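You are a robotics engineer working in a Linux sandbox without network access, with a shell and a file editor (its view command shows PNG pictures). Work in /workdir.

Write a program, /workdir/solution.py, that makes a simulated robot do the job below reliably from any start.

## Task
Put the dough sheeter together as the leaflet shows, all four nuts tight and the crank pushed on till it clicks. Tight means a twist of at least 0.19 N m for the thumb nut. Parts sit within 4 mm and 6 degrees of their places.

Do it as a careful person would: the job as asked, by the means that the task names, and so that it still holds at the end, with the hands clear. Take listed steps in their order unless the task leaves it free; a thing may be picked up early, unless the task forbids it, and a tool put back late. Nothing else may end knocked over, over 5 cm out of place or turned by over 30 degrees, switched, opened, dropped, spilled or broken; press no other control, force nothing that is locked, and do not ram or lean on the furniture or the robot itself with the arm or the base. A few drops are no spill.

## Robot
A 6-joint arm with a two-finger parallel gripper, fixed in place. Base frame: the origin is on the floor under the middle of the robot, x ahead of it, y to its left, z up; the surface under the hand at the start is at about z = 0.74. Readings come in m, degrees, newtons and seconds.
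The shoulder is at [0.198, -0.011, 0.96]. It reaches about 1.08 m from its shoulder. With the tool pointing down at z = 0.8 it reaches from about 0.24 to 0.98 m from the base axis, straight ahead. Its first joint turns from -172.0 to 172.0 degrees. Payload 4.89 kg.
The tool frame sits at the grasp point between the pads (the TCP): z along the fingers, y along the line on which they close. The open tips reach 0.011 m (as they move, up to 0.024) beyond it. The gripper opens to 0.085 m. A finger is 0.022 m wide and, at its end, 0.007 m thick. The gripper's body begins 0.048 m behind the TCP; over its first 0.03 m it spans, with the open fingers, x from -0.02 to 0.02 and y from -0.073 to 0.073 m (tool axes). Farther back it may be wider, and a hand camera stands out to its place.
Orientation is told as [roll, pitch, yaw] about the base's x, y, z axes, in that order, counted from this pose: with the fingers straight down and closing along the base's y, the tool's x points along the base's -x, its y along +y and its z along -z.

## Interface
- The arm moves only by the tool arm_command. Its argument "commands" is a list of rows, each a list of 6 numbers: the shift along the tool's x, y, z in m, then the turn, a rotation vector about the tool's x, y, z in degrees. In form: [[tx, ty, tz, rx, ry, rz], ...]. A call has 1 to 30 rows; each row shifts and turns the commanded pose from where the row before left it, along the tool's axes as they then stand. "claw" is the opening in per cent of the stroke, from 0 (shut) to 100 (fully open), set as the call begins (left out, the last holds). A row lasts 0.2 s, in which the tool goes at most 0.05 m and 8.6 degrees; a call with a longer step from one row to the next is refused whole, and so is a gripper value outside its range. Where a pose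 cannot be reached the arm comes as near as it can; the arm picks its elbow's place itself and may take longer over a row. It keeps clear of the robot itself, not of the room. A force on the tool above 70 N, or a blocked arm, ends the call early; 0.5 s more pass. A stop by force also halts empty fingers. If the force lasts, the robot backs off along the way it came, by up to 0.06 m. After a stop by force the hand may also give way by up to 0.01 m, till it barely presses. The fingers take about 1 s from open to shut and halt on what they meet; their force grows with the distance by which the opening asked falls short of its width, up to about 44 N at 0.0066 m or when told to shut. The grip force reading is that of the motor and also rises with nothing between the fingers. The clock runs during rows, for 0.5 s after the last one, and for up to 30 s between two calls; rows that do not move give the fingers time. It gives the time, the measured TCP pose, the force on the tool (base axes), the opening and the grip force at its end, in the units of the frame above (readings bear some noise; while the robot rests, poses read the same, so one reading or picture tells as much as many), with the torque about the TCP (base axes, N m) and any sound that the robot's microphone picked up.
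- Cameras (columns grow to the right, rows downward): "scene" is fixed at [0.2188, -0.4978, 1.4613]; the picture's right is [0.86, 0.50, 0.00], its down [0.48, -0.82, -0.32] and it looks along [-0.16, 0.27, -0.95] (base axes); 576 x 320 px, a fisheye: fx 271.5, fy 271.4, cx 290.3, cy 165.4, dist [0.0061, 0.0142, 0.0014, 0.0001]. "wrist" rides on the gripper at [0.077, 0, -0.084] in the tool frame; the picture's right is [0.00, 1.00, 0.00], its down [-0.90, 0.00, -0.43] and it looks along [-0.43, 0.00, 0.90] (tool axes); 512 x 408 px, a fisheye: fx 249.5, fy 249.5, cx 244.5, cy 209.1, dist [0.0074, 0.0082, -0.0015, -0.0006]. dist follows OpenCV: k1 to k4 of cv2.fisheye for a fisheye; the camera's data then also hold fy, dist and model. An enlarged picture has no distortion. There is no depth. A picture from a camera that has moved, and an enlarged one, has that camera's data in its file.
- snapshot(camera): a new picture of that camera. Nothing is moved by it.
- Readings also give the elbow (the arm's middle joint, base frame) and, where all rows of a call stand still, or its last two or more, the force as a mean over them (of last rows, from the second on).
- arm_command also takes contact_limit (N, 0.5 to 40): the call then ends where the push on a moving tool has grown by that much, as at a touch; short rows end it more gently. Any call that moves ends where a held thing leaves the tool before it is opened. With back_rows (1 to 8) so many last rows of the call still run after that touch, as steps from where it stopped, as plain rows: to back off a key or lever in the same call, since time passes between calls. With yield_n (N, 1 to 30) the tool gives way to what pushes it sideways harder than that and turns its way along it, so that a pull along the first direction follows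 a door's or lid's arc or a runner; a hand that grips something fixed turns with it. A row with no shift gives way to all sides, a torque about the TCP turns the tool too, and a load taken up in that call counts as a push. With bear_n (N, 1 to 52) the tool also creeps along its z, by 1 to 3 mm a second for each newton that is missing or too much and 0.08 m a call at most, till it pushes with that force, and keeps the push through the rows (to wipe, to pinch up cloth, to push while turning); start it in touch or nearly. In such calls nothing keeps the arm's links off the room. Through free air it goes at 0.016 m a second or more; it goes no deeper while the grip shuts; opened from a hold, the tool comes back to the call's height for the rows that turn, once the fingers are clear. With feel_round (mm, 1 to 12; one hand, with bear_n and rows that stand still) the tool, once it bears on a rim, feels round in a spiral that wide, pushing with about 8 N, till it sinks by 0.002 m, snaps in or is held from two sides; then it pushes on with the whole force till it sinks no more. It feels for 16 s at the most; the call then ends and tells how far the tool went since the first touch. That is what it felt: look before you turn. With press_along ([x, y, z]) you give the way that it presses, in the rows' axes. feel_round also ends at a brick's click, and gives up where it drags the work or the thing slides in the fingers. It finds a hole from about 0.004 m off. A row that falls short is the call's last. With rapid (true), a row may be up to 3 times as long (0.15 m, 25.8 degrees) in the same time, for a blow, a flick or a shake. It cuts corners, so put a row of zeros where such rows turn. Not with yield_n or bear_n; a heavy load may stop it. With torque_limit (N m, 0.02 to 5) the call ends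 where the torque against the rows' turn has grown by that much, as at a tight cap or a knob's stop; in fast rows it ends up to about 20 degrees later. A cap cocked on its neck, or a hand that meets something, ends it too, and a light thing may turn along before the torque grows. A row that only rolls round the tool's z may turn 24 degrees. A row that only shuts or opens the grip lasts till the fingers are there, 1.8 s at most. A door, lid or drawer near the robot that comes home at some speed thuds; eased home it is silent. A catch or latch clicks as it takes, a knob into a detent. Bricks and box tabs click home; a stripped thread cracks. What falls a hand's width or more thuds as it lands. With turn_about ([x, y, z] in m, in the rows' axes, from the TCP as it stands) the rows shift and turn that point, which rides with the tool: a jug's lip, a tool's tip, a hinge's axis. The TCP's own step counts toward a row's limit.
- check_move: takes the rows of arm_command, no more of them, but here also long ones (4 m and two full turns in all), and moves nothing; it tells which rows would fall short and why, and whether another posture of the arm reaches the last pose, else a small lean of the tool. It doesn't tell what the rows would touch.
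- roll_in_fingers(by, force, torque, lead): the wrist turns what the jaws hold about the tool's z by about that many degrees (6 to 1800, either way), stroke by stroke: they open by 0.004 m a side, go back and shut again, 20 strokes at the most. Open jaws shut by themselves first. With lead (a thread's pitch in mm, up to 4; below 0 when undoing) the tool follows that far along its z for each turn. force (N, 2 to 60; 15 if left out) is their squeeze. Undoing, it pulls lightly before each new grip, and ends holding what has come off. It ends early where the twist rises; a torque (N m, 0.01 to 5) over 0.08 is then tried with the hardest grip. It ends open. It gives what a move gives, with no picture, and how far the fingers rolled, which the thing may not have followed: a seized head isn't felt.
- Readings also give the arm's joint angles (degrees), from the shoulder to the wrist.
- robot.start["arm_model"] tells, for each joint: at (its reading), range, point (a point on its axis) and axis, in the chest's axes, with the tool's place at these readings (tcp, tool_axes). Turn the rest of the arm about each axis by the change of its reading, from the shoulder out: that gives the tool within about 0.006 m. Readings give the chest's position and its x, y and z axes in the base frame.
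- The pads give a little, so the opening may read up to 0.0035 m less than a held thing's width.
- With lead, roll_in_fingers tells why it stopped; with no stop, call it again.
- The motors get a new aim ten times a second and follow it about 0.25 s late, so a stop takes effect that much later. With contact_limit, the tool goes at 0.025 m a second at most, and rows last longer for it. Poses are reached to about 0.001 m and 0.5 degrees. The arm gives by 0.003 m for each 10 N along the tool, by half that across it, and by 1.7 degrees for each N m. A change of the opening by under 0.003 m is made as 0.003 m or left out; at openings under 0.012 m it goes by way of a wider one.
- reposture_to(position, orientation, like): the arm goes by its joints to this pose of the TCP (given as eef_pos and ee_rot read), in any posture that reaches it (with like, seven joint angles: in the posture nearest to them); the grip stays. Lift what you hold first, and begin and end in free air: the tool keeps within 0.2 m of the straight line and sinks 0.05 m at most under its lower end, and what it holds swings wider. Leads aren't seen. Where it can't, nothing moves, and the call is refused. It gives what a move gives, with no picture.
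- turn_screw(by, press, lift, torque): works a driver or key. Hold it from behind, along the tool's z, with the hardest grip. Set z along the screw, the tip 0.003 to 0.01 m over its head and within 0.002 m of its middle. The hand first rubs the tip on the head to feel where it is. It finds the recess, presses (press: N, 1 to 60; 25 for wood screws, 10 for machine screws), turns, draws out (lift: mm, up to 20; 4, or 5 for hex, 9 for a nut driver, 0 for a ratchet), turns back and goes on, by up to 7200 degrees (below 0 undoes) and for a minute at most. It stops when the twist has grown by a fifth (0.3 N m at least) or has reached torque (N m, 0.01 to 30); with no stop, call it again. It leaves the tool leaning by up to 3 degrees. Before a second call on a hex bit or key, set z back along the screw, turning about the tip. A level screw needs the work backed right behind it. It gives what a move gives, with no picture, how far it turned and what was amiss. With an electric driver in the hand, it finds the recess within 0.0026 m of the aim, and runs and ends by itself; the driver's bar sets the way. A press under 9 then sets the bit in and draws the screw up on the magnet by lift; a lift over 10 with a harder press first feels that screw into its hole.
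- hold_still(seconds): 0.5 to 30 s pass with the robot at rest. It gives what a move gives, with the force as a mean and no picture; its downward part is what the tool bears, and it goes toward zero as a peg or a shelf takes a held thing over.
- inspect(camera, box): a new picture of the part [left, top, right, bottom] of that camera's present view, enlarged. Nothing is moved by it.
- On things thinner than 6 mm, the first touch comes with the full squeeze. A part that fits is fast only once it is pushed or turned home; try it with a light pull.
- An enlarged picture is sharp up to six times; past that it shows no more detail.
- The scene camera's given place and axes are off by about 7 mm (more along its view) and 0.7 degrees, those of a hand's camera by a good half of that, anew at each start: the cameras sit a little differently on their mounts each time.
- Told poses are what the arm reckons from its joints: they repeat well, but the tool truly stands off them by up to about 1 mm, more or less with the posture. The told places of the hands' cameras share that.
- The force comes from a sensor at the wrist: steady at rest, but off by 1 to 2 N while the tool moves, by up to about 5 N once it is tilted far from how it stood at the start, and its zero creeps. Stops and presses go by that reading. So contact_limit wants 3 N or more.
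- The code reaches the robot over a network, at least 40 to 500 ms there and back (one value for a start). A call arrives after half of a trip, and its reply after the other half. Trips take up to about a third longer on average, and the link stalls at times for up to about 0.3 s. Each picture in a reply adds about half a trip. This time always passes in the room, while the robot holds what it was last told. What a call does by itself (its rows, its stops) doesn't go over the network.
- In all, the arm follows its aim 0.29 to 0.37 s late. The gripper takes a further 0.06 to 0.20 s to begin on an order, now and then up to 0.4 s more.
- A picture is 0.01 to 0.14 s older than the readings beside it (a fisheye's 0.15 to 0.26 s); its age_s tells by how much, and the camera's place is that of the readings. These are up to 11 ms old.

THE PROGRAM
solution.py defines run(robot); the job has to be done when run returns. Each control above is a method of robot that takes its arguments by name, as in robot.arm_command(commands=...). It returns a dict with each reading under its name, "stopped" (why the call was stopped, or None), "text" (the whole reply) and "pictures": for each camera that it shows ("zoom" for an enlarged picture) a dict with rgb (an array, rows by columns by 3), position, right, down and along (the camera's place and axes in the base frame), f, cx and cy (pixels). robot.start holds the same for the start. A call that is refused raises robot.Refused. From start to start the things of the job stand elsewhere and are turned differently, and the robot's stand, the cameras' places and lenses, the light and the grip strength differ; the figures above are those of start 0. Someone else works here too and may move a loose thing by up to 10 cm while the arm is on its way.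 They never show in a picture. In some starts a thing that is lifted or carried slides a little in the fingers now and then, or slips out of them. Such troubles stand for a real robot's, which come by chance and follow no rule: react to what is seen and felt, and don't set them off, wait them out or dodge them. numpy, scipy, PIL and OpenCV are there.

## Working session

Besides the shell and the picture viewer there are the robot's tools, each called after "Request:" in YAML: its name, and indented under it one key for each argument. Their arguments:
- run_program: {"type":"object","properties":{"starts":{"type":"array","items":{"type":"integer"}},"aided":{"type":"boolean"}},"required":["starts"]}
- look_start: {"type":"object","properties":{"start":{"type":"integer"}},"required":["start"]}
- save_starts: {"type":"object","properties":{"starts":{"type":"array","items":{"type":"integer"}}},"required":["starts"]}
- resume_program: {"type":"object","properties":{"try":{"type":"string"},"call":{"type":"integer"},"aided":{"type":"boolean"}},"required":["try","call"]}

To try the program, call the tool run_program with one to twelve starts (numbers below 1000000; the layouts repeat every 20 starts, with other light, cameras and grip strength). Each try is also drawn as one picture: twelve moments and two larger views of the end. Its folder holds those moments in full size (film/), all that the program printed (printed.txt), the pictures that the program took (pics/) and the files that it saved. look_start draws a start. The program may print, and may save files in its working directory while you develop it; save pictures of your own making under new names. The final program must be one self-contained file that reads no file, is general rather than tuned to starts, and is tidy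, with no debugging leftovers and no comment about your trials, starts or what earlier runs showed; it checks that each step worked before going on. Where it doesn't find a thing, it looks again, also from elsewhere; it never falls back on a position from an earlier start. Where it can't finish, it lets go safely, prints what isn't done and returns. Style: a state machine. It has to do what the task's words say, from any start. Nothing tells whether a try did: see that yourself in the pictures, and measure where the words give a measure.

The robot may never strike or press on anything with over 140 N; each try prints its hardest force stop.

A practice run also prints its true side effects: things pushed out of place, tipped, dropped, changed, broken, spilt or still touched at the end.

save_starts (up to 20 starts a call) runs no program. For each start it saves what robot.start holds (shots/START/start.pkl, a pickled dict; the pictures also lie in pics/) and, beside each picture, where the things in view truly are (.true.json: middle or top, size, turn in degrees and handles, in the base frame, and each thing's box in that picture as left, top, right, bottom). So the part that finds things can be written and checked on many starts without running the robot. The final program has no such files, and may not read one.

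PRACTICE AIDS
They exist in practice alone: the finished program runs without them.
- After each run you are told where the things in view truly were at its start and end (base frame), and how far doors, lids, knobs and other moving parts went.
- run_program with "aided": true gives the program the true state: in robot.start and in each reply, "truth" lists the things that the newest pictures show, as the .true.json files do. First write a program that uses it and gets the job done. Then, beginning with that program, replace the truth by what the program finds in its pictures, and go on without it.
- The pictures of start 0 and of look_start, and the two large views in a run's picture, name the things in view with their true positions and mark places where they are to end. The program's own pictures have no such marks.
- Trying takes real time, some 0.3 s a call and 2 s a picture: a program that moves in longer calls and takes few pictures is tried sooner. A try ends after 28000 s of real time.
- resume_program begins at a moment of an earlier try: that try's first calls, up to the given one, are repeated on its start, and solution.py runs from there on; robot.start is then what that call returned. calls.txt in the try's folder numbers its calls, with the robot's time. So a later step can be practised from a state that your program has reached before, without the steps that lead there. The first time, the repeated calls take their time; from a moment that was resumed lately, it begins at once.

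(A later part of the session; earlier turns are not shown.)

```bash
cd /workdir && cat src/30_vision.py
```

```text
# ---------------------------------------------------------------- pictures

FISHEYE_LIMIT = 1.03


def camera_pose(picture):
    axes = np.c_[picture["right"], picture["down"], picture["along"]]
    return pose(picture["position"], Rotation.from_matrix(axes).as_matrix())


class View:
    """One picture with its lens, the place of its camera and the hand as it stood."""

    def __init__(self, picture, tool, width, mount_error):
        self.told = camera_pose(picture)
        self.camera = self.told @ mount_error
        self.tool = tool
        self.focal = np.array([picture["f"], picture.get("fy", picture["f"])], float)
        self.centre = np.array([picture["cx"], picture["cy"]], float)
        self.dist = np.array(picture["dist"], float) if "dist" in picture else None
        self.rgb = np.ascontiguousarray(picture["rgb"])
        self.size = np.array(self.rgb.shape[1::-1])
        self.occluders = [(hand_shape(width, False), tool)]
        self.tone = np.log(cv2.GaussianBlur(self.rgb.astype(np.float32), (0, 0), 0.8) + 25)

    def _bend(self, theta):
        return theta * np.polyval(np.r_[self.dist[::-1], 1], theta ** 2)

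    def pixels(self, in_camera):
        xy, z = in_camera[..., :2], in_camera[..., 2:]
        if self.dist is None:
            return self.centre + self.focal * xy / np.maximum(z, 1e-3)
        r = np.maximum(np.linalg.norm(xy, axis=-1, keepdims=True), 1e-9)
        return self.centre + self.focal * xy / r * self._bend(np.arctan2(r, z))

    def project(self, points):
        return self.pixels(apply(inverse(self.camera), points))

    def inside(self, pixels, margin=2.0):
        within = ((pixels >= margin) & (pixels <= self.size - 1 - margin)).all(-1)
        if self.dist is not None:
            within &= np.linalg.norm((pixels - self.centre) / self.focal, axis=-1) < FISHEYE_LIMIT
        return within

    def silhouette(self, solids, place, margin):
        """The pixels that these solids cover, widened by a margin in pixels."""
        mask = np.zeros(self.rgb.shape[:2], np.uint8)
        for solid in solids:
            points = apply(inverse(self.camera) @ place, np.vstack([solid, (solid + np.roll(solid, 1, 0)) / 2]))
            if points[:, 2].max() > 0.01:
                pixels = np.clip(self.pixels(points), -3000, 3000)
                cv2.fillConvexPoly(mask, cv2.convexHull(pixels.round().astype(np.int32)), 1)
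        return cv2.dilate(mask, np.ones((2 * margin + 1,) * 2, np.uint8)) > 0

    @staticmethod
    def sample(image, pixels):
        pixels = np.ascontiguousarray(pixels, np.float32)
        return cv2.remap(image, pixels, None, cv2.INTER_LINEAR, borderMode=cv2.BORDER_REPLICATE)


def edges_in_view(view, shape, in_camera, others=()):
    """The shape's visible edge points: their indices, pixels and normals in the picture."""
    index, _ = shape.edges_seen_from(inverse(in_camera)[:3, 3])
    points = apply(in_camera, shape.points[index])
    keep = view.inside(view.pixels(points), 4) & (points[:, 2] > 0.02)
    for other, place in list(view.occluders) + list(others):
        back = inverse(place) @ view.camera
        keep[keep] = ~other.hides(apply(back, points[keep]), back[:3, 3])
    index, points = index[keep], points[keep]
    pixels = view.pixels(points)
    along = view.pixels(points + 0.2 * MM * shape.tangents[index] @ in_camera[:3, :3].T) - pixels
    length = np.maximum(np.linalg.norm(along, axis=1), 1e-9)
    keep = length > 0.25 * 0.2 * MM * view.focal[0] / np.linalg.norm(points, axis=1)
    return index[keep], pixels[keep], (along[:, ::-1] * (1, -1) / length[:, None])[keep]


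def edge_steps(view, pixels, normals, reach):
    """Offsets along the normals, and strengths, of the colour steps within reach (pixels)."""
    offsets = np.arange(-math.ceil(reach) - 2, math.ceil(reach) + 3)
    line = pixels[:, None] + normals[:, None] * offsets[:, None]
    across = (normals[:, ::-1] * (1, -1))[:, None]
    profile = sum(view.sample(view.tone, line + across * k) for k in (-1.5, 0, 1.5)) / 3
    change = (profile[:, 2:] - profile[:, :-2]) / 2
    grey = change.mean(-1)
    slope = np.sqrt(grey ** 2 + 3 * ((change - grey[..., None]) ** 2).sum(-1))
    left, middle, right = slope[:, :-2], slope[:, 1:-1], slope[:, 2:]
    peak = (middle > left) & (middle >= right)
    fine = 0.5 * (left - right) / np.minimum(left - 2 * middle + right, -1e-9)
    return offsets[2:-2] + np.where(peak, fine, 0), np.where(peak, middle, 0)


def trust(strength):
    return np.clip((strength - 0.008) / 0.04, 0, 1) * (0.7 + 0.3 * np.minimum(strength / 0.15, 1))


def fit_edges(views, shape, locate, sigmas, reaches, others=(), start=None):
    """Lay a shape's edges on those in the pictures.

    locate(params, k) gives the shape's pose in the camera of view k, sigmas the spread that each parameter
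    may have, and reaches (m) how far the edges are looked for in each round. Returns the parameters and
    the share of the edges that were then found in their places.
    """
    sigmas = np.asarray(sigmas, float)
    free = np.flatnonzero(sigmas)
    params = np.zeros(len(sigmas)) if start is None else np.array(start, float)
    found = 0.0
    for reach in reaches:
        tracks = []
        for k, view in enumerate(views):
            in_camera = locate(params, k)
            index, pixels, normals = edges_in_view(view, shape, in_camera, others)
            if len(index) < 8:
                continue
            points = shape.points[index]
            scale = view.focal[0] / np.linalg.norm(apply(in_camera, points), axis=1).mean()
            span = max(reach * scale, 2.5)
            offsets, strengths = edge_steps(view, pixels, normals, span)
            slopes = np.empty((len(index), len(free)))
            for column, i in enumerate(free):
                nudged = params.copy()
                nudged[i] += 0.01 * sigmas[i]
                slopes[:, column] = 100 * ((view.pixels(apply(locate(nudged, k), points)) - pixels) * normals).sum(1)
            noise = math.hypot(0.2 * MM, 0.3 / scale)
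            tracks.append((offsets / scale, trust(strengths), slopes / scale, shape.weights[index], span / scale, noise))
        if not tracks:
            return params, 0.0
        step = np.zeros(len(free))
        for narrowing in (0.6, 0.45, 0.35, 0.3):
            normal, right = np.eye(len(free)), -params[free] / sigmas[free]
            hits = total = 0.0
            for offsets, trusts, slopes, weights, span, noise in tracks:
                likely = trusts * np.exp(-0.5 * ((offsets - (slopes @ step)[:, None]) / (span * narrowing)) ** 2)
                rows, best = np.arange(len(likely)), likely.argmax(1)
                worth = min(0.3, 40 / weights.sum()) / noise ** 2
                weighted = slopes * (worth * weights * likely[rows, best])[:, None]
                normal += weighted.T @ slopes
                right += weighted.T @ offsets[rows, best]
                hits += weights @ np.minimum(likely[rows, best] / 0.7, 1)
                total += weights.sum()
            step = np.linalg.solve(normal, right)
            found = hits / total
        params[free] += step * sigmas[free]
    return params, found


class Thing:
    """A thing of some kind, where it was last seen and how well its edges then fitted."""

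    def __init__(self, kind, place, score=1.0):
        self.kind, self.place, self.score = kind, place, score

    @property
    def middle(self):
        return apply(self.place, self.kind.middle)

    @property
    def corners(self):
        return apply(self.place, self.kind.shape.corners)

    @property
    def body(self):
        return self.kind.shape, self.place

    def become(self, other):
        self.kind, self.place, self.score = other.kind, other.place, other.score

    def fitted(self, views, sigmas, reaches, others=()):
        """The thing as the pictures show it; sigmas are for shifts and for turns about its middle (base axes)."""
        middle = shift(*self.middle)
        starts, lying = [inverse(view.camera) @ middle for view in views], inverse(middle) @ self.place
        params, score = fit_edges(views, self.kind.shape, lambda p, k: starts[k] @ twist(p) @ lying, sigmas, reaches,
                                  [other.body for other in others])
        return Thing(self.kind, middle @ twist(params) @ lying, score)


def best_of(things):
    return max(things, key=lambda thing: thing.score)


def fit_held(view, kind, held, width):
    """How a part sits in the fingers (tool axes) and its score; it may have slid or turned between the pads."""
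    pads = shift(z=tip_depth(width) - 0.006)
    start, expected = inverse(view.camera) @ view.tool @ pads, inverse(pads) @ held

    def fit(guess, reaches):
        params, score = fit_edges([view], kind.shape, lambda p, k: start @ twist(p) @ guess,
                                  (2 * MM, 0.5 * MM, 2 * MM, 0.5, 1.5, 0.7), np.array(reaches) * MM)
        return twist(params) @ guess, score

    def worth(found):
        slide = untwist(found[0] @ inverse(expected))
        return found[1] - 0.004 * (np.linalg.norm(slide[:3]) / MM + np.linalg.norm(slide[3:]))

    slides = itertools.product((0, -4, 4, -8, 8), (0, -2.5, 2.5, 5, 7.5, 10), (0, -7, 7, -14, 14))
    rough = [fit(shift(x * MM, 0, z * MM) @ turn("y", angle) @ expected, (2.5, 1.5)) for x, z, angle in slides]
    found, score = max((fit(guess, (1.5, 1, 0.6)) for guess, _ in sorted(rough, key=worth)[-5:]), key=worth)
    log("  held", round(score, 2), fmt6(found @ inverse(expected)))  # DEV
    return pads @ found, score
```

```bash
cd /workdir && cat src/40_finder.py
```

```text
# ---------------------------------------------------------------- finding things by their colours

HUES = {"red": (-15, 22, 0.25), "brass": (-61, 13, 0.25), "yellow": (-74, 8, 0.55), "green": (-128, 20, 0.18),
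        "blue": (123, 25, 0.15)}
LOOK_ALIKES = {"white": ("steel", None), "steel": ("white", None), "black": (None,), "brass": ("yellow",),
               "yellow": ("brass",)}
DOUBTFUL_TURNS = {SHORT_BLOCK: range(0, 180, 30), TALL_BLOCK: range(0, 180, 30), WHITE_TABLE: (0, 180),
                  GREEN_TABLE: (0, 180)}


def depth_within(outline, spot):
    return cv2.pointPolygonTest(outline, (float(spot[0]), float(spot[1])), True)


def ramp(x, low, high):
    return np.clip((x - low) / (high - low), 0, 1)


def log_colours(view):
    return np.log(cv2.GaussianBlur(view.rgb.astype(np.float32), (0, 0), 0.8) + 10)


def bench_colour(views):
    """The commonest bluish colour in the pictures, as logarithms of red, green and blue."""
    pixels = np.vstack([log_colours(view)[::3, ::3].reshape(-1, 3) for view in views])
    pixels = pixels[pixels.min(1) > np.log(60)]
    blueness = pixels[:, 2] - pixels[:, 0]
    chosen = pixels[(blueness > np.percentile(blueness, 80)) & (blueness < np.percentile(blueness, 95))]
    for width in (0.1, 0.07, 0.05):
        difference = pixels - np.median(chosen, axis=0)
        chosen = pixels[np.abs(difference - difference[:, 1:2]).max(1) < width]
    return np.median(chosen, axis=0)


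class ColourMap:
    """For one picture: how much each pixel looks like each colour, and which pixels are still unexplained."""

    def __init__(self, view, bench):
        self.view = view
        logs = log_colours(view) - bench.astype(np.float32)
        a, b, light = logs[..., 0] - logs[..., 1], logs[..., 2] - logs[..., 1], logs.mean(-1)
        chroma, hue = np.hypot(a, b), np.degrees(np.arctan2(b, a))
        self.like = {name: ramp(chroma, least, least + 0.2) * ramp(np.abs(wrap(hue - middle)), 1.6 * spread, spread)
                     for name, (middle, spread, least) in HUES.items()}
        neutral = ramp(a - b, 0.06, 0.15) * ramp(np.hypot(a - 0.12, b + 0.09), 0.2, 0.1)
        self.like["white"] = neutral * ramp(light, -0.8, -0.3)
        self.like["steel"] = neutral * ramp(light, -1.2, -0.8)
        self.like["black"] = ramp(chroma, 0.4, 0.25) * ramp(light - 1.5 * (a - b), -0.45, -0.8)
        self.like["bench"] = ramp(a - b, 0.15, 0.06) * ramp(chroma, 0.2, 0.1) * ramp(light, -1.0, -0.7)
        rows, columns = np.indices(view.rgb.shape[:2])
        self.open = view.inside(np.dstack([columns, rows]), 1).astype(np.float32)
        for shape, place in view.occluders:
            self.cover(shape.solids, place, round(0.04 * view.focal[0]))

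    def cover(self, solids, place, margin=2):
        self.open[self.view.silhouette(solids, place, margin)] = 0

    def layer(self, colour):
        return np.dstack([self.like[colour] * self.open, self.open]).astype(np.float32)


class TopView:
    """A kind that lies ready, seen from above: points of each colour on it, and a ring of points around it."""

    def __init__(self, kind):
        attitude = shift(z=kind.rest)
        corners = apply(attitude, kind.shape.corners)
        step, gap = max(kind.radius / 25, 1.5 * MM), max(kind.radius / 12, 4 * MM)
        low, high = corners.min(0) - 2 * gap, corners.max(0) + 2 * gap
        grid = np.stack(np.meshgrid(*(np.arange(low[i], high[i], step) for i in (0, 1)), indexing="ij"), -1)
        top, owner = np.full(grid.shape[:2], -np.inf), np.full(grid.shape[:2], -1)
        for i, planes in enumerate(kind.shape.planes):
            planes = planes @ inverse(attitude)
            rise = np.where(np.abs(planes[:, 2]) < 1e-6, 1e-6, planes[:, 2])
            z = -(grid @ planes[:, :2].T + planes[:, 3]) / rise
            upper, lower = z[..., rise > 0].min(-1), z[..., rise < 0].max(-1)
            higher = (upper > lower) & (upper > top)
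            top[higher], owner[higher] = upper[higher], i
        self.patches = {}
        for colour in dict.fromkeys(filter(None, kind.colours)):
            cells = np.isin(owner, [i for i, c in enumerate(kind.colours) if c == colour])
            if cells.sum() > 3:
                self.patches[colour] = self._some(np.c_[grid[cells], top[cells]], 90)
        self.main = max(self.patches, key=lambda c: np.isin(owner, np.flatnonzero(np.array(kind.colours) == c)).sum())
        away, nearest = ndimage.distance_transform_edt(owner < 0, return_indices=True)
        cells = np.abs(away * step - gap) < step
        self.ring = self._some(np.c_[grid[cells], top[tuple(nearest)][cells]], 60)
        self.centre = self.patches[self.main].mean(0)

    @staticmethod
    def _some(points, count):
        return points[np.random.default_rng(0).permutation(len(points))[:count]]


class Search:
    """Looks for things in a set of pictures; what has been found is covered up for the searches that follow."""

    def __init__(self, views, bench, bench_z, outline=None, known=()):
        self.views, self.bench_z, self.outline, self.known = views, bench_z, outline, []
        self.maps = [ColourMap(view, bench) for view in views]
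        for thing in known:
            self.accept(thing)

    def _amount(self, colour, centre, reach, step, height):
        """A grid of points at a height over the bench, and how much of the colour shows at each."""
        axis = np.arange(-reach, reach, step)
        grid = np.stack(np.meshgrid(axis + centre[0], axis + centre[1], [self.bench_z + height]), -1)[:, :, 0]
        total = sum(c.view.sample(c.layer(colour), c.view.project(grid)) for c in self.maps)
        return grid, total[..., 0] / (total[..., 1] + 0.2)

    def outline_of(self, colour):
        """The corners of the largest patch of a colour in the plane of the bench."""
        grid, amount = self._amount(colour, (0, 0), 1.3, 0.008, 0)
        patch = amount > 0.5
        if self.outline is not None:
            patch[patch] = [self.on_bench(spot) for spot in grid[patch]]
        labels, count = ndimage.label(ndimage.binary_opening(patch))
        if not count:
            return None
        largest = labels == 1 + np.bincount(labels.ravel())[1:].argmax()
        return cv2.convexHull(grid[largest][:, :2].astype(np.float32))

    def find_leaflet(self):
        """The leaflet is the largest white patch; its foot is that patch's long side toward the robot."""
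        outline = self.outline_of("white")
        if outline is None:
            return []
        corners = cv2.approxPolyDP(outline, 0.012, True)[:, 0].astype(float)
        a, b = max(zip(corners, np.roll(corners, -1, 0)),
                   key=lambda side: (side[1][0] * side[0][1] - side[0][0] * side[1][1]) / np.linalg.norm(sum(side)))
        guess = flat_pose(*(a + b) / 2, self.bench_z, bearing(b - a))
        fits = [self.settle(LEAFLET, guess @ shift(x), 0.02) for x in (-0.06, -0.03, 0, 0.03, 0.06)]
        leaflet = self.settle(LEAFLET, best_of(fits).place, 5 * MM)
        if leaflet.score < 0.3:
            return []
        self.accept(leaflet)
        return [leaflet]

    def accept(self, thing):
        self.known.append(thing)
        for colours in self.maps:
            colours.cover(thing.kind.shape.solids, thing.place)

    def _shares(self, colour, points, shifts, unseen):
        """How much of the colour lies at the points (yaw, point) when moved by the shifts."""
        total = 0.0
        for colours in self.maps:
            view = colours.view
            base = view.project(points).reshape(-1, 1, 2).astype(np.float32)
            pixels = base
            for axis in (0, 1):
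                slope = (view.project(points + np.eye(3)[axis] * 5 * MM).reshape(-1, 1, 2) - base) / (5 * MM)
                pixels = pixels + slope.astype(np.float32) * shifts[None, :, axis, None].astype(np.float32)
            total = total + view.sample(colours.layer(colour), pixels)
        return ((total[..., 0] + 0.2 * unseen) / (total[..., 1] + 0.2)).reshape(*points.shape[:2], len(shifts))

    def _scores(self, top, centre, yaws, shifts):
        places = np.array([flat_pose(*centre, self.bench_z, yaw) @ shift(*-top.centre[:2]) for yaw in yaws])

        def share(colour, points, unseen):
            return self._shares(colour, points @ places[:, :3, :3].transpose(0, 2, 1) + places[:, None, :3, 3],
                                shifts, unseen)

        weights = {colour: 2.0 if colour == top.main else 1.0 for colour in top.patches}
        inner = sum(w * share(c, top.patches[c], 0.3).mean(1) for c, w in weights.items()) / sum(weights.values())
        rings = (top.ring, top.ring * (1, 1, 0))
        bare = np.maximum(*(share("bench", ring, 0.5) for ring in rings)).mean(1)
        alike = np.minimum(*(share(top.main, ring, 0.3) for ring in rings)).mean(1)
        return inner * (0.3 + 0.35 * bare + 0.35 * (1 - alike)), places

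    def _peaks(self, kind, top, centre, reach, count):
        step = max(kind.radius / 8, 3 * MM)
        grid, amount = self._amount(top.main, centre, reach, step, top.centre[2])
        size = top.patches[top.main][:, :2].std(0).mean() / step
        blob = ndimage.gaussian_filter(amount, size) - 0.7 * ndimage.gaussian_filter(amount, 2 * size)
        peaks = np.argwhere((blob == ndimage.maximum_filter(blob, 5)) & (blob > 0.04))
        spots = [grid[tuple(peak)][:2] for peak in sorted(peaks, key=lambda peak: -blob[tuple(peak)])]
        return [spot for spot in spots if self.on_bench(spot)][:count]

    def on_bench(self, spot, margin=0.012):
        return self.outline is None or depth_within(self.outline, spot) > margin

    def guesses(self, kind, centre, reach, count):
        """Scores and places that the colours suggest within reach of the centre, the best first."""
        top = TopView(kind)
        square = np.stack(np.meshgrid(*[np.linspace(-1, 1, 9)] * 2), -1).reshape(-1, 2)
        yaws = np.arange(0, 1 if kind.spin == "z" else kind.period, 10.0)
        found = []
        for peak in self._peaks(kind, top, centre, reach, count):
            spot, tried, span = peak, yaws, 0.3 * kind.radius
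            for _ in range(2):
                scores, places = self._scores(top, spot, tried, square * span)
                i, j = np.unravel_index(scores.argmax(), scores.shape)
                place = shift(*square[j] * span) @ places[i] @ shift(z=kind.rest)
                spot, span = spot + square[j] * span, span / 3
                tried = tried[i] + (np.arange(-7.5, 8, 2.5) if len(yaws) > 1 else np.zeros(1))
            found.append((float(scores.max()), place))
        return sorted(found, key=lambda guess: -guess[0])

    def near(self, thing):
        return [other for other in self.known
                if np.linalg.norm(other.middle - thing.middle) < other.kind.radius + thing.kind.radius + 0.1]

    def settle(self, kind, guess, reach):
        """Fit the edges of a thing that lies on the bench, also in the turns that its outline does not tell apart."""
        things = [Thing(kind, guess @ shift(*kind.middle) @ turn("z", yaw) @ shift(*-kind.middle))
                  for yaw in DOUBTFUL_TURNS.get(kind, (0,))]
        sigmas, reaches = (reach, reach, 0, 0, 0, 0 if kind.spin == "z" else 10), (reach, 0.6 * reach, 0.3 * reach)
        return best_of(thing.fitted(self.views, sigmas, reaches, self.near(thing)) for thing in things)

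    def candidates(self, kinds, count, centre, reach):
        """Things of these kinds that the pictures suggest, each with its worth, the best first."""
        fits = []
        for kind in kinds:
            guesses = self.guesses(kind, centre, reach, count)
            for colour_score, guess in guesses:
                if colour_score > max(0.3, 0.6 * guesses[0][0]):
                    thing = self.settle(kind, guess, max(4 * MM, kind.radius / 18))
                    log("  guess", thing.kind.name, round(colour_score, 2), round(thing.score, 2), fmt(thing.place))  # DEV
                    fits.append((colour_score * thing.score, thing))
        return sorted(fits, key=lambda fit: -fit[0])

    def find(self, kinds, count, centre=(0, 0), reach=1.15, least=0.2):
        """Up to so many things of these like-coloured kinds that rest on the bench, the surest first."""
        found = []
        for worth, thing in self.candidates(kinds, count + 4, centre, reach):
            if worth > least and len(found) < count and not any(overlap(thing, other) for other in self.known):
                found.append(thing)
                self.accept(thing)
        return found


class Hunt(Search):
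    """Looks for a thing of one colouring that may lie any way up, also on or against other things."""

    def __init__(self, kind, views, bench, bench_z, outline, known):
        super().__init__(views, bench, bench_z, outline)
        self.known, self.own = list(known), set(filter(None, kind.colours))
        mistakable = self.own.union(*(LOOK_ALIKES.get(colour, ()) for colour in self.own))
        for colours in self.maps:
            colours.like["own"] = np.max([colours.like[colour] for colour in self.own], axis=0)
            for thing in known:
                solids = thing.kind.shape.solids if thing.kind is LEAFLET else thing.kind.solids_of(mistakable)
                colours.cover(solids, thing.place, max(2, round(0.008 * colours.view.focal[0])))

    def spots(self, kind, centre, reach):
        """The points at which the pictures agree on an unexplained patch of the colouring, the plainest first."""
        step, size = 4 * MM, max(0.3 * kind.radius, 8 * MM)
        grids, amounts = zip(*(self._amount("own", centre, reach, step, z) for z in np.arange(0.015, 0.16, 0.02)))
        blob = ndimage.gaussian_filter(np.array(amounts) ** 3, (0, size / step, size / step))
        blob *= np.linspace(1, 0.7, len(blob))[:, None, None]
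        peaks = np.argwhere((blob == ndimage.maximum_filter(blob, (15, 11, 11))) & (blob > 0.04))
        spots = [grids[k][i, j] for k, i, j in sorted(peaks, key=lambda peak: -blob[tuple(peak)])]
        return [spot for spot in spots if self.on_bench(spot, 0)]

    def tangent_planes(self, spot, radius):
        """Planes through the cameras that touch the patch at the spot from all sides (enlarged pictures)."""
        planes = []
        for colours in self.maps:
            view, middle = colours.view, colours.view.project(spot)
            scale = view.focal[0] / np.linalg.norm(spot - view.camera[:3, 3])
            patch = ndimage.binary_opening(colours.layer("own")[..., 0] > 0.5, iterations=math.ceil(0.7 * MM * scale))
            labels, _ = ndimage.label(ndimage.binary_dilation(patch, iterations=math.ceil(1.5 * MM * scale)))
            pixels, labels = np.argwhere(patch)[:, ::-1], labels[patch]
            nearness = np.bincount(labels, np.exp(-((pixels - middle) ** 2).sum(1) / (radius * scale) ** 2), 1)
            pixels = pixels[nearness[labels] > 0.15 * nearness.max()]
            free = ndimage.binary_erosion(colours.open, iterations=3)
            for angle in np.arange(0, 2 * np.pi, np.pi / 12) if len(pixels) else ():
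                outward = np.array([math.cos(angle), math.sin(angle)])
                last = pixels[(pixels @ outward).argmax()]
                if free[last[1], last[0]]:
                    normal = view.camera[:3, :3] @ np.r_[outward * view.focal, outward @ (view.centre - last)]
                    planes.append(np.r_[normal, normal @ view.camera[:3, 3]] / np.linalg.norm(normal))
        return np.array(planes).reshape(-1, 4)

    def between_planes(self, kind, planes, count):
        """The distinct poses in which the thing best touches all the planes."""
        points = np.vstack(kind.solids_of(self.own))
        points, normals = points[ConvexHull(points).vertices], planes[:, :3]

        def misfits(turns):
            room = planes[:, 3] - np.array([(normals @ r @ points.T).max(1) for r in turns.as_matrix()])
            weights = np.ones_like(room)
            for _ in range(4):
                normal = np.einsum("nk,ki,kj->nij", weights, normals, normals) + 1e-6 * np.eye(3)
                shifts = np.linalg.solve(normal, ((weights * room) @ normals)[..., None])[..., 0]
                weights = 1 / (1 + ((room - shifts @ normals.T) / (1.5 * MM + 0.015 * kind.radius)) ** 2)
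            return -np.log(weights).mean(1), shifts

        random = np.random.default_rng(0)
        turns = Rotation.from_quat(random.normal(size=(8000, 4)))
        turns = turns[np.argsort(misfits(turns)[0])[:400]]
        for spread in (5, 3, 1.5):
            nudges = Rotation.from_rotvec(random.normal(0, spread, (4000, 3)), degrees=True)
            tried = nudges * turns[np.repeat(np.arange(400), 10)]
            turns = tried[misfits(tried)[0].reshape(400, 10).argmin(1) + np.arange(0, 4000, 10)]
        costs, shifts = misfits(turns)
        places = []
        for i in np.argsort(costs):
            place = kind.levelled(pose(shifts[i], turns[i].as_matrix()))
            if len(places) < count and all(turn_between(kind, place, other) > 20 for other in places):
                places.append(place)
        return places

    def identify(self, kinds, spot, guesses):
        """The thing at the spot, as the kind and pose that explain the most edges in the pictures."""
        planes = self.tangent_planes(spot, kinds[-1].radius)
        things = list(guesses)
        if len(planes) > 15:
            things += [Thing(kind, place) for kind in kinds for place in self.between_planes(kind, planes, 14)]
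        sigmas, reaches = (3 * MM,) * 3 + (5,) * 3, np.array([3, 2, 1.2, 0.8]) * MM
        things = [thing.fitted(self.views, sigmas, reaches, self.near(thing)) for thing in things]
        things = [thing for thing in things if thing.corners[:, 2].min() > self.bench_z - 4 * MM]

        def worth(thing):
            shape, others = thing.kind.shape, [other.body for other in self.near(thing)]
            seen = [edges_in_view(view, shape, inverse(view.camera) @ thing.place, others)[0] for view in self.views]
            return (thing.score - 0.4) * shape.weights[np.concatenate(seen)].sum()

        log("  identify", len(planes), *[f"\n    {t.kind.name} {t.score:.2f} {worth(t):.0f} {fmt(t.place)}" for t in sorted(things, key=worth)[::-1][:3]])  # DEV
        return max(things, key=worth, default=None)


def turn_between(kind, a, b):
    """The least angle by which a thing at one pose has to turn to look as it does at the other."""
    if kind.spin:
        return angle_between(a[:3, "xyz".index(kind.spin)], b[:3, "xyz".index(kind.spin)])
    return min(np.linalg.norm(untwist(inverse(a @ like) @ b)[3:]) for like in kind.like_turns)


def gap_between(shape_a, place_a, shape_b, place_b):
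    """About how far two shapes are apart; below zero where they overlap."""
    relative = inverse(place_b) @ place_a
    return min(shape_b.distance(apply(relative, shape_a.points)).min(),
               shape_a.distance(apply(inverse(relative), shape_b.points)).min())


def overlap(a, b):
    apart = np.linalg.norm(a.middle - b.middle)
    return apart < a.kind.radius + b.kind.radius and (apart < 8 * MM or gap_between(*a.body, *b.body) < -3.5 * MM)
```

```bash
cd /workdir && cat src/50_arm.py src/60_bench.py
```

```text
# ---------------------------------------------------------------- the arm

DOWN = pose(rot=np.diag([-1.0, 1.0, -1.0]))
FULL_WIDTH = 0.085
STILL = [0.0] * 6


class Trouble(Exception):
    """A step did not go as it should."""


def tool_pose(position, yaw, pitch=0.0):
    return shift(*position) @ turn("z", yaw) @ turn("y", pitch) @ DOWN


def raised(m, height):
    return shift(z=height) @ m


def claw_for(width):
    return float(np.clip(100 * width / FULL_WIDTH, 0, 100))


def slant(tool):
    return 180 - tilt(tool)


class Links:
    """The arm's measures, enough to tell what it reaches and how far its first and last joints then stand."""

    def __init__(self, start):
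        model = start["arm_model"]
        points, axes = np.array(model["point"]) + start["chest position"], np.array(model["axis"])
        tcp, tool_axes = np.array(model["tcp"]) + start["chest position"], np.array(model["tool_axes"]).T
        side = axes[1]
        self.base = np.r_[points[0, :2], points[1, 2]]
        self.hand = (tcp - points[5]) @ tool_axes[:, 2]
        wrist = tcp - self.hand * tool_axes[:, 2]
        self.offset = (wrist - self.base) @ side
        self.knuckle = np.linalg.norm(np.cross(wrist - points[4], side))
        self.length = sum(np.linalg.norm(np.cross(points[i] - points[j], side)) for i, j in ((1, 3), (3, 4)))
        self.last_range = model["range"][6][1]

    def wrist(self, tool):
        """The middles of the wrist's three housings, from the hand to the forearm, and the arm's sideways axis."""
        last = tool[:3, 3] - self.hand * tool[:3, 2]
        away = (last - self.base)[:2]
        first = math.atan2(away[1], away[0]) - math.asin(min(self.offset / np.linalg.norm(away), 1))
        side = np.array([-math.sin(first), math.cos(first), 0])
        outward = np.cross(tool[:3, 2], side)
        second = last - self.knuckle * outward / np.linalg.norm(outward)
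        return np.array([last, second, second - self.offset * side]), side

    def solve(self, tool):
        """The arm's spare length (m) and the angles of its first and last joints at this tool pose."""
        housings, side = self.wrist(tool)
        last = math.atan2(-side @ tool[:3, 0], side @ tool[:3, 1])
        return self.length - np.linalg.norm(housings[2] - self.base), bearing((side[1], -side[0])), -math.degrees(last)

    def reaches(self, tool, spare=0.003, spare_turn=6.0):
        length, _, last = self.solve(tool)
        return length > spare and abs(last) < self.last_range - spare_turn

    def drawn_in(self, tool, spare=0.012):
        """The pose, moved toward the base as far as it takes to reach it."""
        for _ in range(6):
            lack = spare - self.solve(tool)[0]
            if lack <= 0:
                break
            inward = (self.base - tool[:3, 3]) * (1, 1, 0)
            tool = shift(*inward / np.linalg.norm(inward) * (lack + MM)) @ tool
        return tool


class Arm:
    """The robot's controls in terms of poses. `aim` is the pose last asked for, `tool` the one last measured."""

    def __init__(self, robot):
        self.robot = robot
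        self.links = Links(robot.start)
        self.mount_error = np.eye(4)
        self.read(robot.start)
        self.aim = self.tool
        self.lens = View(robot.start["pictures"]["wrist"], self.tool, self.width, self.mount_error)
        self.mount = inverse(self.tool) @ self.lens.told

    def read(self, reply):
        self.tool = pose(reply["eef_pos"], Rotation.from_euler("xyz", reply["ee_rot"], degrees=True).as_matrix()) @ DOWN
        self.width, self.force = reply["width"], np.array(reply["wrist_force"])
        self.stopped, self.text = reply["stopped"], reply["text"]
        log_reply(reply)  # DEV

    def command(self, rows, **options):
        for first in range(0, len(rows), 30):
            log("  cmd", len(rows[first:first + 30]), np.sum(rows[first:first + 30], 0) * (1e3, 1e3, 1e3, 1, 1, 1), options)  # DEV
            self.read(self.robot.arm_command(commands=[list(map(float, row)) for row in rows[first:first + 30]],
                                             **options))
            if self.stopped:
                self.aim = self.tool
                return False
        return True

    def rows_between(self, start, goal, step):
        """Rows along a straight line that start and end gently and keep the last joint within its range."""
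        (_, first0, last0), (_, first1, last1) = self.links.solve(start), self.links.solve(goal)
        spin = (first1 - first0) - (last1 - last0)
        rest = untwist(inverse(turn("z", spin) @ start) @ goal)[3:]
        way = goal[:3, 3] - start[:3, 3]
        size = max(np.linalg.norm(way) / step, (abs(spin) + np.linalg.norm(rest)) / 8.0)
        count = math.ceil(size) + (2 if size > 1.5 else 0) or 1
        paces = np.minimum(np.minimum(np.arange(1, count + 1), np.arange(count, 0, -1)) * 0.5, 1.0)
        rows, before = [], start
        for part in np.cumsum(paces) / paces.sum():
            now = turn("z", spin * part) @ start @ twist(np.r_[0, 0, 0, rest * part])
            now[:3, 3] = start[:3, 3] + way * part
            rows.append(untwist(inverse(before) @ now))
            before = now
        return rows

    def try_move(self, *goals, step=0.04, **options):
        """Go through the poses; tells whether the arm got to the end without being stopped."""
        rows = []
        for goal in goals:
            rows += self.rows_between(self.aim, goal, step)
            self.aim = goal
        return self.command(rows, **options)

    def move(self, *goals, **options):
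        """Go through the poses in free air. What is then left to the aim shows how far the two have drifted apart."""
        if not self.try_move(*goals, **options):
            raise Trouble("the arm was stopped: " + self.stopped)
        error = untwist(inverse(self.aim) @ self.tool)
        off = max(np.linalg.norm(error[:3]) / MM, np.linalg.norm(error[3:]) / 0.7)
        log("  off", error * (1e3, 1e3, 1e3, 1, 1, 1))  # DEV
        self.aim = self.aim @ twist(error * (1.0 if off > 1.5 else 0.3))
        if off > 12:
            raise Trouble("the arm fell short of a pose")
        return off

    def move_exactly(self, goal, **options):
        if self.move(goal, **options) > 1.1:
            self.move(goal)

    def rest(self, seconds=0.5):
        self.read(self.robot.hold_still(seconds=seconds))

    def roll(self, degrees, pitch, torque):
        """Turn what is between the fingers down a thread; tells whether the torque was reached."""
        self.read(self.robot.roll_in_fingers(by=degrees, lead=pitch / MM, torque=torque))
        self.aim = self.tool
        return "rose to the torque" in self.text

    def set_width(self, width, rows=3):
        self.command([STILL] * rows, claw=claw_for(width))

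    def _view(self, picture):
        self.tool = camera_pose(picture) @ inverse(self.mount)
        log_picture(picture, self)  # DEV
        return View(picture, self.tool, self.width, self.mount_error)

    def snapshot(self):
        return self._view(self.robot.snapshot(camera="wrist")["pictures"]["wrist"])

    def zoom(self, points, margin=12):
        """An enlarged picture of these points."""
        lens = self.lens
        pixels = np.clip(lens.pixels(apply(inverse(self.tool @ self.mount @ self.mount_error), points)), 0, lens.size)
        half = np.clip(np.ptp(pixels, axis=0).max() / 2 + margin, 45, 170)
        middle = np.clip((pixels.min(0) + pixels.max(0)) / 2, half, lens.size - half)
        part = [int(round(edge)) for edge in np.r_[middle - half, middle + half]]
        return self._view(self.robot.inspect(camera="wrist", box=part)["pictures"]["zoom"])


# ---------------------------------------------------------------- what is where on the bench

SURVEY_Z = 1.13
SURE, LIKELY, DOUBTFUL = 0.75, 0.55, 0.45
STOCK = (((BLUE_ROLLER,), 1), ((WHITE_ROLLER,), 1), ((GUARD,), 1), ((GREEN_TABLE,), 1), ((WHITE_TABLE,), 1),
         ((CRANK,), 1), ((BAR,), 2), ((SHORT_BLOCK, TALL_BLOCK), 4), ((NUT,), 4))


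def alike(kind):
    """The kinds that are hard to tell from this one at a distance."""
    return next(kinds for kinds, _ in STOCK if kind in kinds)


def survey_pose(direction, distance, pitch):
    return tool_pose(apply(turn("z", direction), (distance, 0, SURVEY_Z)), direction, pitch)


class Bench:
    """The things as last seen, and the ways of looking for them."""

    def __init__(self, arm):
        self.arm = arm
        self.z, self.colour, self.outline = BENCH_Z, None, None
        self.frame = None
        self.loose, self.fixtures, self.fitted = [], [], []

    @property
    def sheeter(self):
        """The frame and the parts that are on it."""
        return [self.frame] + [Thing(kind, self.frame.place @ place) for kind, place in self.fitted]

    def all_but(self, thing):
        return [other for other in self.sheeter + self.fixtures + self.loose if other is not thing]

    def around(self, point, reach, but=None):
        return [thing for thing in self.all_but(but)
                if np.linalg.norm(thing.middle - point) < reach + thing.kind.radius]

    def search(self, views, known):
        return Search(views, self.colour, self.z, self.outline, known)

    def hunt(self, thing, views):
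        return Hunt(thing.kind, views, self.colour, self.z, self.outline, self.all_but(thing))

    def clearance(self, tools, width, but=None):
        """The least gap between the hand at these poses and the things around it."""
        hand = hand_shape(width)
        return min([gap_between(hand, tool, *thing.body) for tool in tools
                    for thing in self.around(tool[:3, 3], 0.11 + 0.2 * math.sin(math.radians(slant(tool))), but)],
                   default=1.0)

    # -------- places to look from

    def go_and_rest(self, tool):
        self.arm.move(self.arm.links.drawn_in(tool), step=0.048)
        self.arm.rest()

    def look_from(self, tool):
        self.go_and_rest(tool)
        return self.arm.snapshot()

    def poses_round(self, spot, height):
        """Three poses at this height over the bench from which the camera looks at a spot from three sides."""
        middle = bearing(spot[:2] - self.arm.links.base[:2])
        yaws = (-110, 0, 110) if self.arm.links.solve(self.arm.tool)[2] > 0 else (110, 0, -110)
        return [tool_pose(np.r_[spot[:2], self.z + height] - apply(turn("z", middle + yaw), (0.27 * height, 0, 0)),
                          middle + yaw) for yaw in yaws]

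    def views_round(self, spot):
        return [self.look_from(tool) for tool in self.poses_round(spot, 0.32)]

    def survey(self):
        middle = bearing(self.frame.middle)
        spots = [(-28, 0.6, 10), (-22, 0.8, 5), (0, 0.78, 5), (22, 0.8, 5), (28, 0.6, 10)]
        if bearing(self.arm.tool[:3, 3]) > middle:
            spots.reverse()
        return [self.look_from(survey_pose(middle + offset, distance, pitch)) for offset, distance, pitch in spots]

    # -------- the first look

    def find_frame(self):
        start = bearing(self.arm.tool[:3, 3])
        self.arm.move(raised(self.arm.aim, SURVEY_Z - self.arm.aim[2, 3]))
        views = []
        for offset in (0, -25, 25, -50, 50):
            views.append(self.look_from(survey_pose(start + offset, 0.68, 5)))
            self.colour = bench_colour(views)
            for self.frame in self.search(views, ()).find((FRAME,), 1, least=0.25):
                return True
        return False

    def calibrate(self, far_views):
        """Find how the hand's camera truly sits, from pictures of the frame taken from all round."""
        self.colour = bench_colour(far_views)
        self.frame = best_of([self.frame] + self.search(far_views, ()).find((FRAME,), 1, self.frame.middle, 0.2))
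        guess, ahead = self.frame.place, bearing(self.frame.middle)
        views = list(far_views)
        for yaw, pitch, height in ((0, 25, 0.28), (-110, 0, 0.2), (-37, 0, 0.2), (37, 0, 0.2), (110, 0, 0.2)):
            whole = self.look_from(tool_pose(guess[:3, 3] + (0, 0, height), ahead + yaw, pitch))
            views += [whole, self.arm.zoom(self.frame.corners, 0)]
        sigmas = (0.02, 0.02, MM, 0, 0, 3) + (0.005,) * 3 + (0.5,) * 3
        params, score = fit_edges(views, FRAME.shape,
                                  lambda p, k: inverse(views[k].told @ twist(p[6:])) @ guess @ twist(p[:6]),
                                  sigmas, np.array([10, 8, 6, 4, 3, 2, 1.5, 1]) * MM)
        self.arm.mount_error = twist(params[6:])
        self.frame.place = guess @ twist(params[:6])
        self.z = self.frame.place[2, 3]
        for view in far_views:
            view.camera = view.told @ self.arm.mount_error
        log("calibrated", round(score, 2), fmt6(self.arm.mount_error), fmt(self.frame.place))  # DEV
        return score > DOUBTFUL

    def take_stock(self, views):
        """Find the leaflet, the roller rest and every loose part in the survey's pictures."""
        self.outline = Search(views, self.colour, self.z).outline_of("bench")
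        search = self.search(views, self.sheeter)
        self.fixtures = search.find_leaflet()
        self.loose = [thing for kinds, count in STOCK for thing in search.find(kinds, count)]
        rollers = [thing.place for thing in self.loose if thing.kind.spin == "x"]
        if len(rollers) == 2:
            between = flat_pose(*(rollers[0][:2, 3] + rollers[1][:2, 3]) / 2, self.z, heading(rollers[0]))
            self.fixtures.append(search.settle(RACK, between, 4 * MM))
        log("stock", *[f"\n  {t.kind.name} {t.score:.2f} {fmt(t.place)}" for t in self.fixtures + self.loose])  # DEV

    # -------- keeping track

    def track(self, thing, view):
        """Fit a loose thing in a close picture of where it was last seen; tells whether it is still there."""
        def fit(guess):
            return guess.fitted([view], (4 * MM, 4 * MM, 0.3 * MM, 0, 0, 0 if guess.kind.spin == "z" else 8),
                                (4 * MM, 2 * MM, MM), self.around(thing.middle, 0.15, thing))

        fits = [fit(thing)]
        if fits[0].score < SURE:
            guesses = self.search([view], self.all_but(thing)).candidates(alike(thing.kind), 2, thing.middle, 0.04)
            fits += [fit(guess) for _, guess in guesses]
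        best = max(fits, key=lambda found: found.score + 0.03 * (found is fits[0]))
        log("  track", *[f"{fit.kind.name} {fit.score:.2f} {fmt6(inverse(thing.place) @ fit.place)[:24]}" for fit in fits])  # DEV
        if best.score > LIKELY:
            thing.become(best)
        return best.score > LIKELY

    def track_frame(self, views, load):
        """Fit the frame where it was last seen, past the load in the hand; tells whether it is still there."""
        level = Thing(FRAME, flat_pose(*self.frame.place[:2, 3], self.z, heading(self.frame.place)))
        frame = level.fitted(views, (3 * MM, 3 * MM, 0.7 * MM, 0.1, 0.1, 2), (4 * MM, 2 * MM, MM, 0.7 * MM),
                             self.sheeter[1:] + load)
        log("  frame", round(frame.score, 2), fmt6(inverse(self.frame.place) @ frame.place))  # DEV
        if frame.score > DOUBTFUL:
            self.frame = frame
        return frame.score > DOUBTFUL

    def find_sheeter(self):
        """Look for the frame, with all that is on it, around its last place."""
        parts = [(FRAME, np.eye(4))] + self.fitted
        whole = Kind("sheeter", [(colour, apply(place, solid) / MM) for kind, place in parts
                                 for colour, solid in zip(kind.colours, kind.shape.solids)], spacing=3.0)
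        views = self.views_round(self.frame.middle)
        for found in self.search(views, self.fixtures).find((whole,), 1, self.frame.middle, 0.25):
            self.frame = Thing(FRAME, found.place)
            return True
        return False

    def examine(self, thing, spot, guesses):
        """Look closely at a spot from three sides; tells whether the thing is there, whichever way up."""
        size = 1.2 * alike(thing.kind)[-1].radius + 0.008
        views = []
        for tool in self.poses_round(spot, max(0.21, spot[2] - self.z + 0.1, 2 * size)):
            self.go_and_rest(tool)
            views.append(self.arm.zoom(spot + size * np.vstack([np.eye(3), -np.eye(3)]), 5))
        found = self.hunt(thing, views).identify(alike(thing.kind), spot, guesses)
        if found is None or found.score < LIKELY or any(overlap(found, other) for other in self.all_but(thing)):
            return False
        if tilt(found.kind.levelled(found.place)) < 3:
            found.place = flat_pose(*found.place[:3, 3], heading(found.kind.levelled(found.place)))
        thing.become(Thing(found.kind, found.kind.levelled(found.place), found.score))
        return True

    def find_again(self, thing, views, centre, reach):
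        """Examine the most likely spots that these pictures show for a thing that is not where it was."""
        search = self.search(views, self.all_but(thing))
        upright = [guess for worth, guess in search.candidates(alike(thing.kind), 3, centre, reach) if worth > 0.25]
        tried = []
        for spot in [guess.middle for guess in upright] + self.hunt(thing, views).spots(thing.kind, centre, reach):
            if len(tried) < 3 and all(np.linalg.norm(spot - other) > 0.6 * thing.kind.radius + 0.01 for other in tried):
                tried.append(spot)
                log("  spot", spot * 1e3)  # DEV
                if self.examine(thing, spot, [g for g in upright if np.linalg.norm(g.middle - spot) < g.kind.radius]):
                    return True
        return False
```

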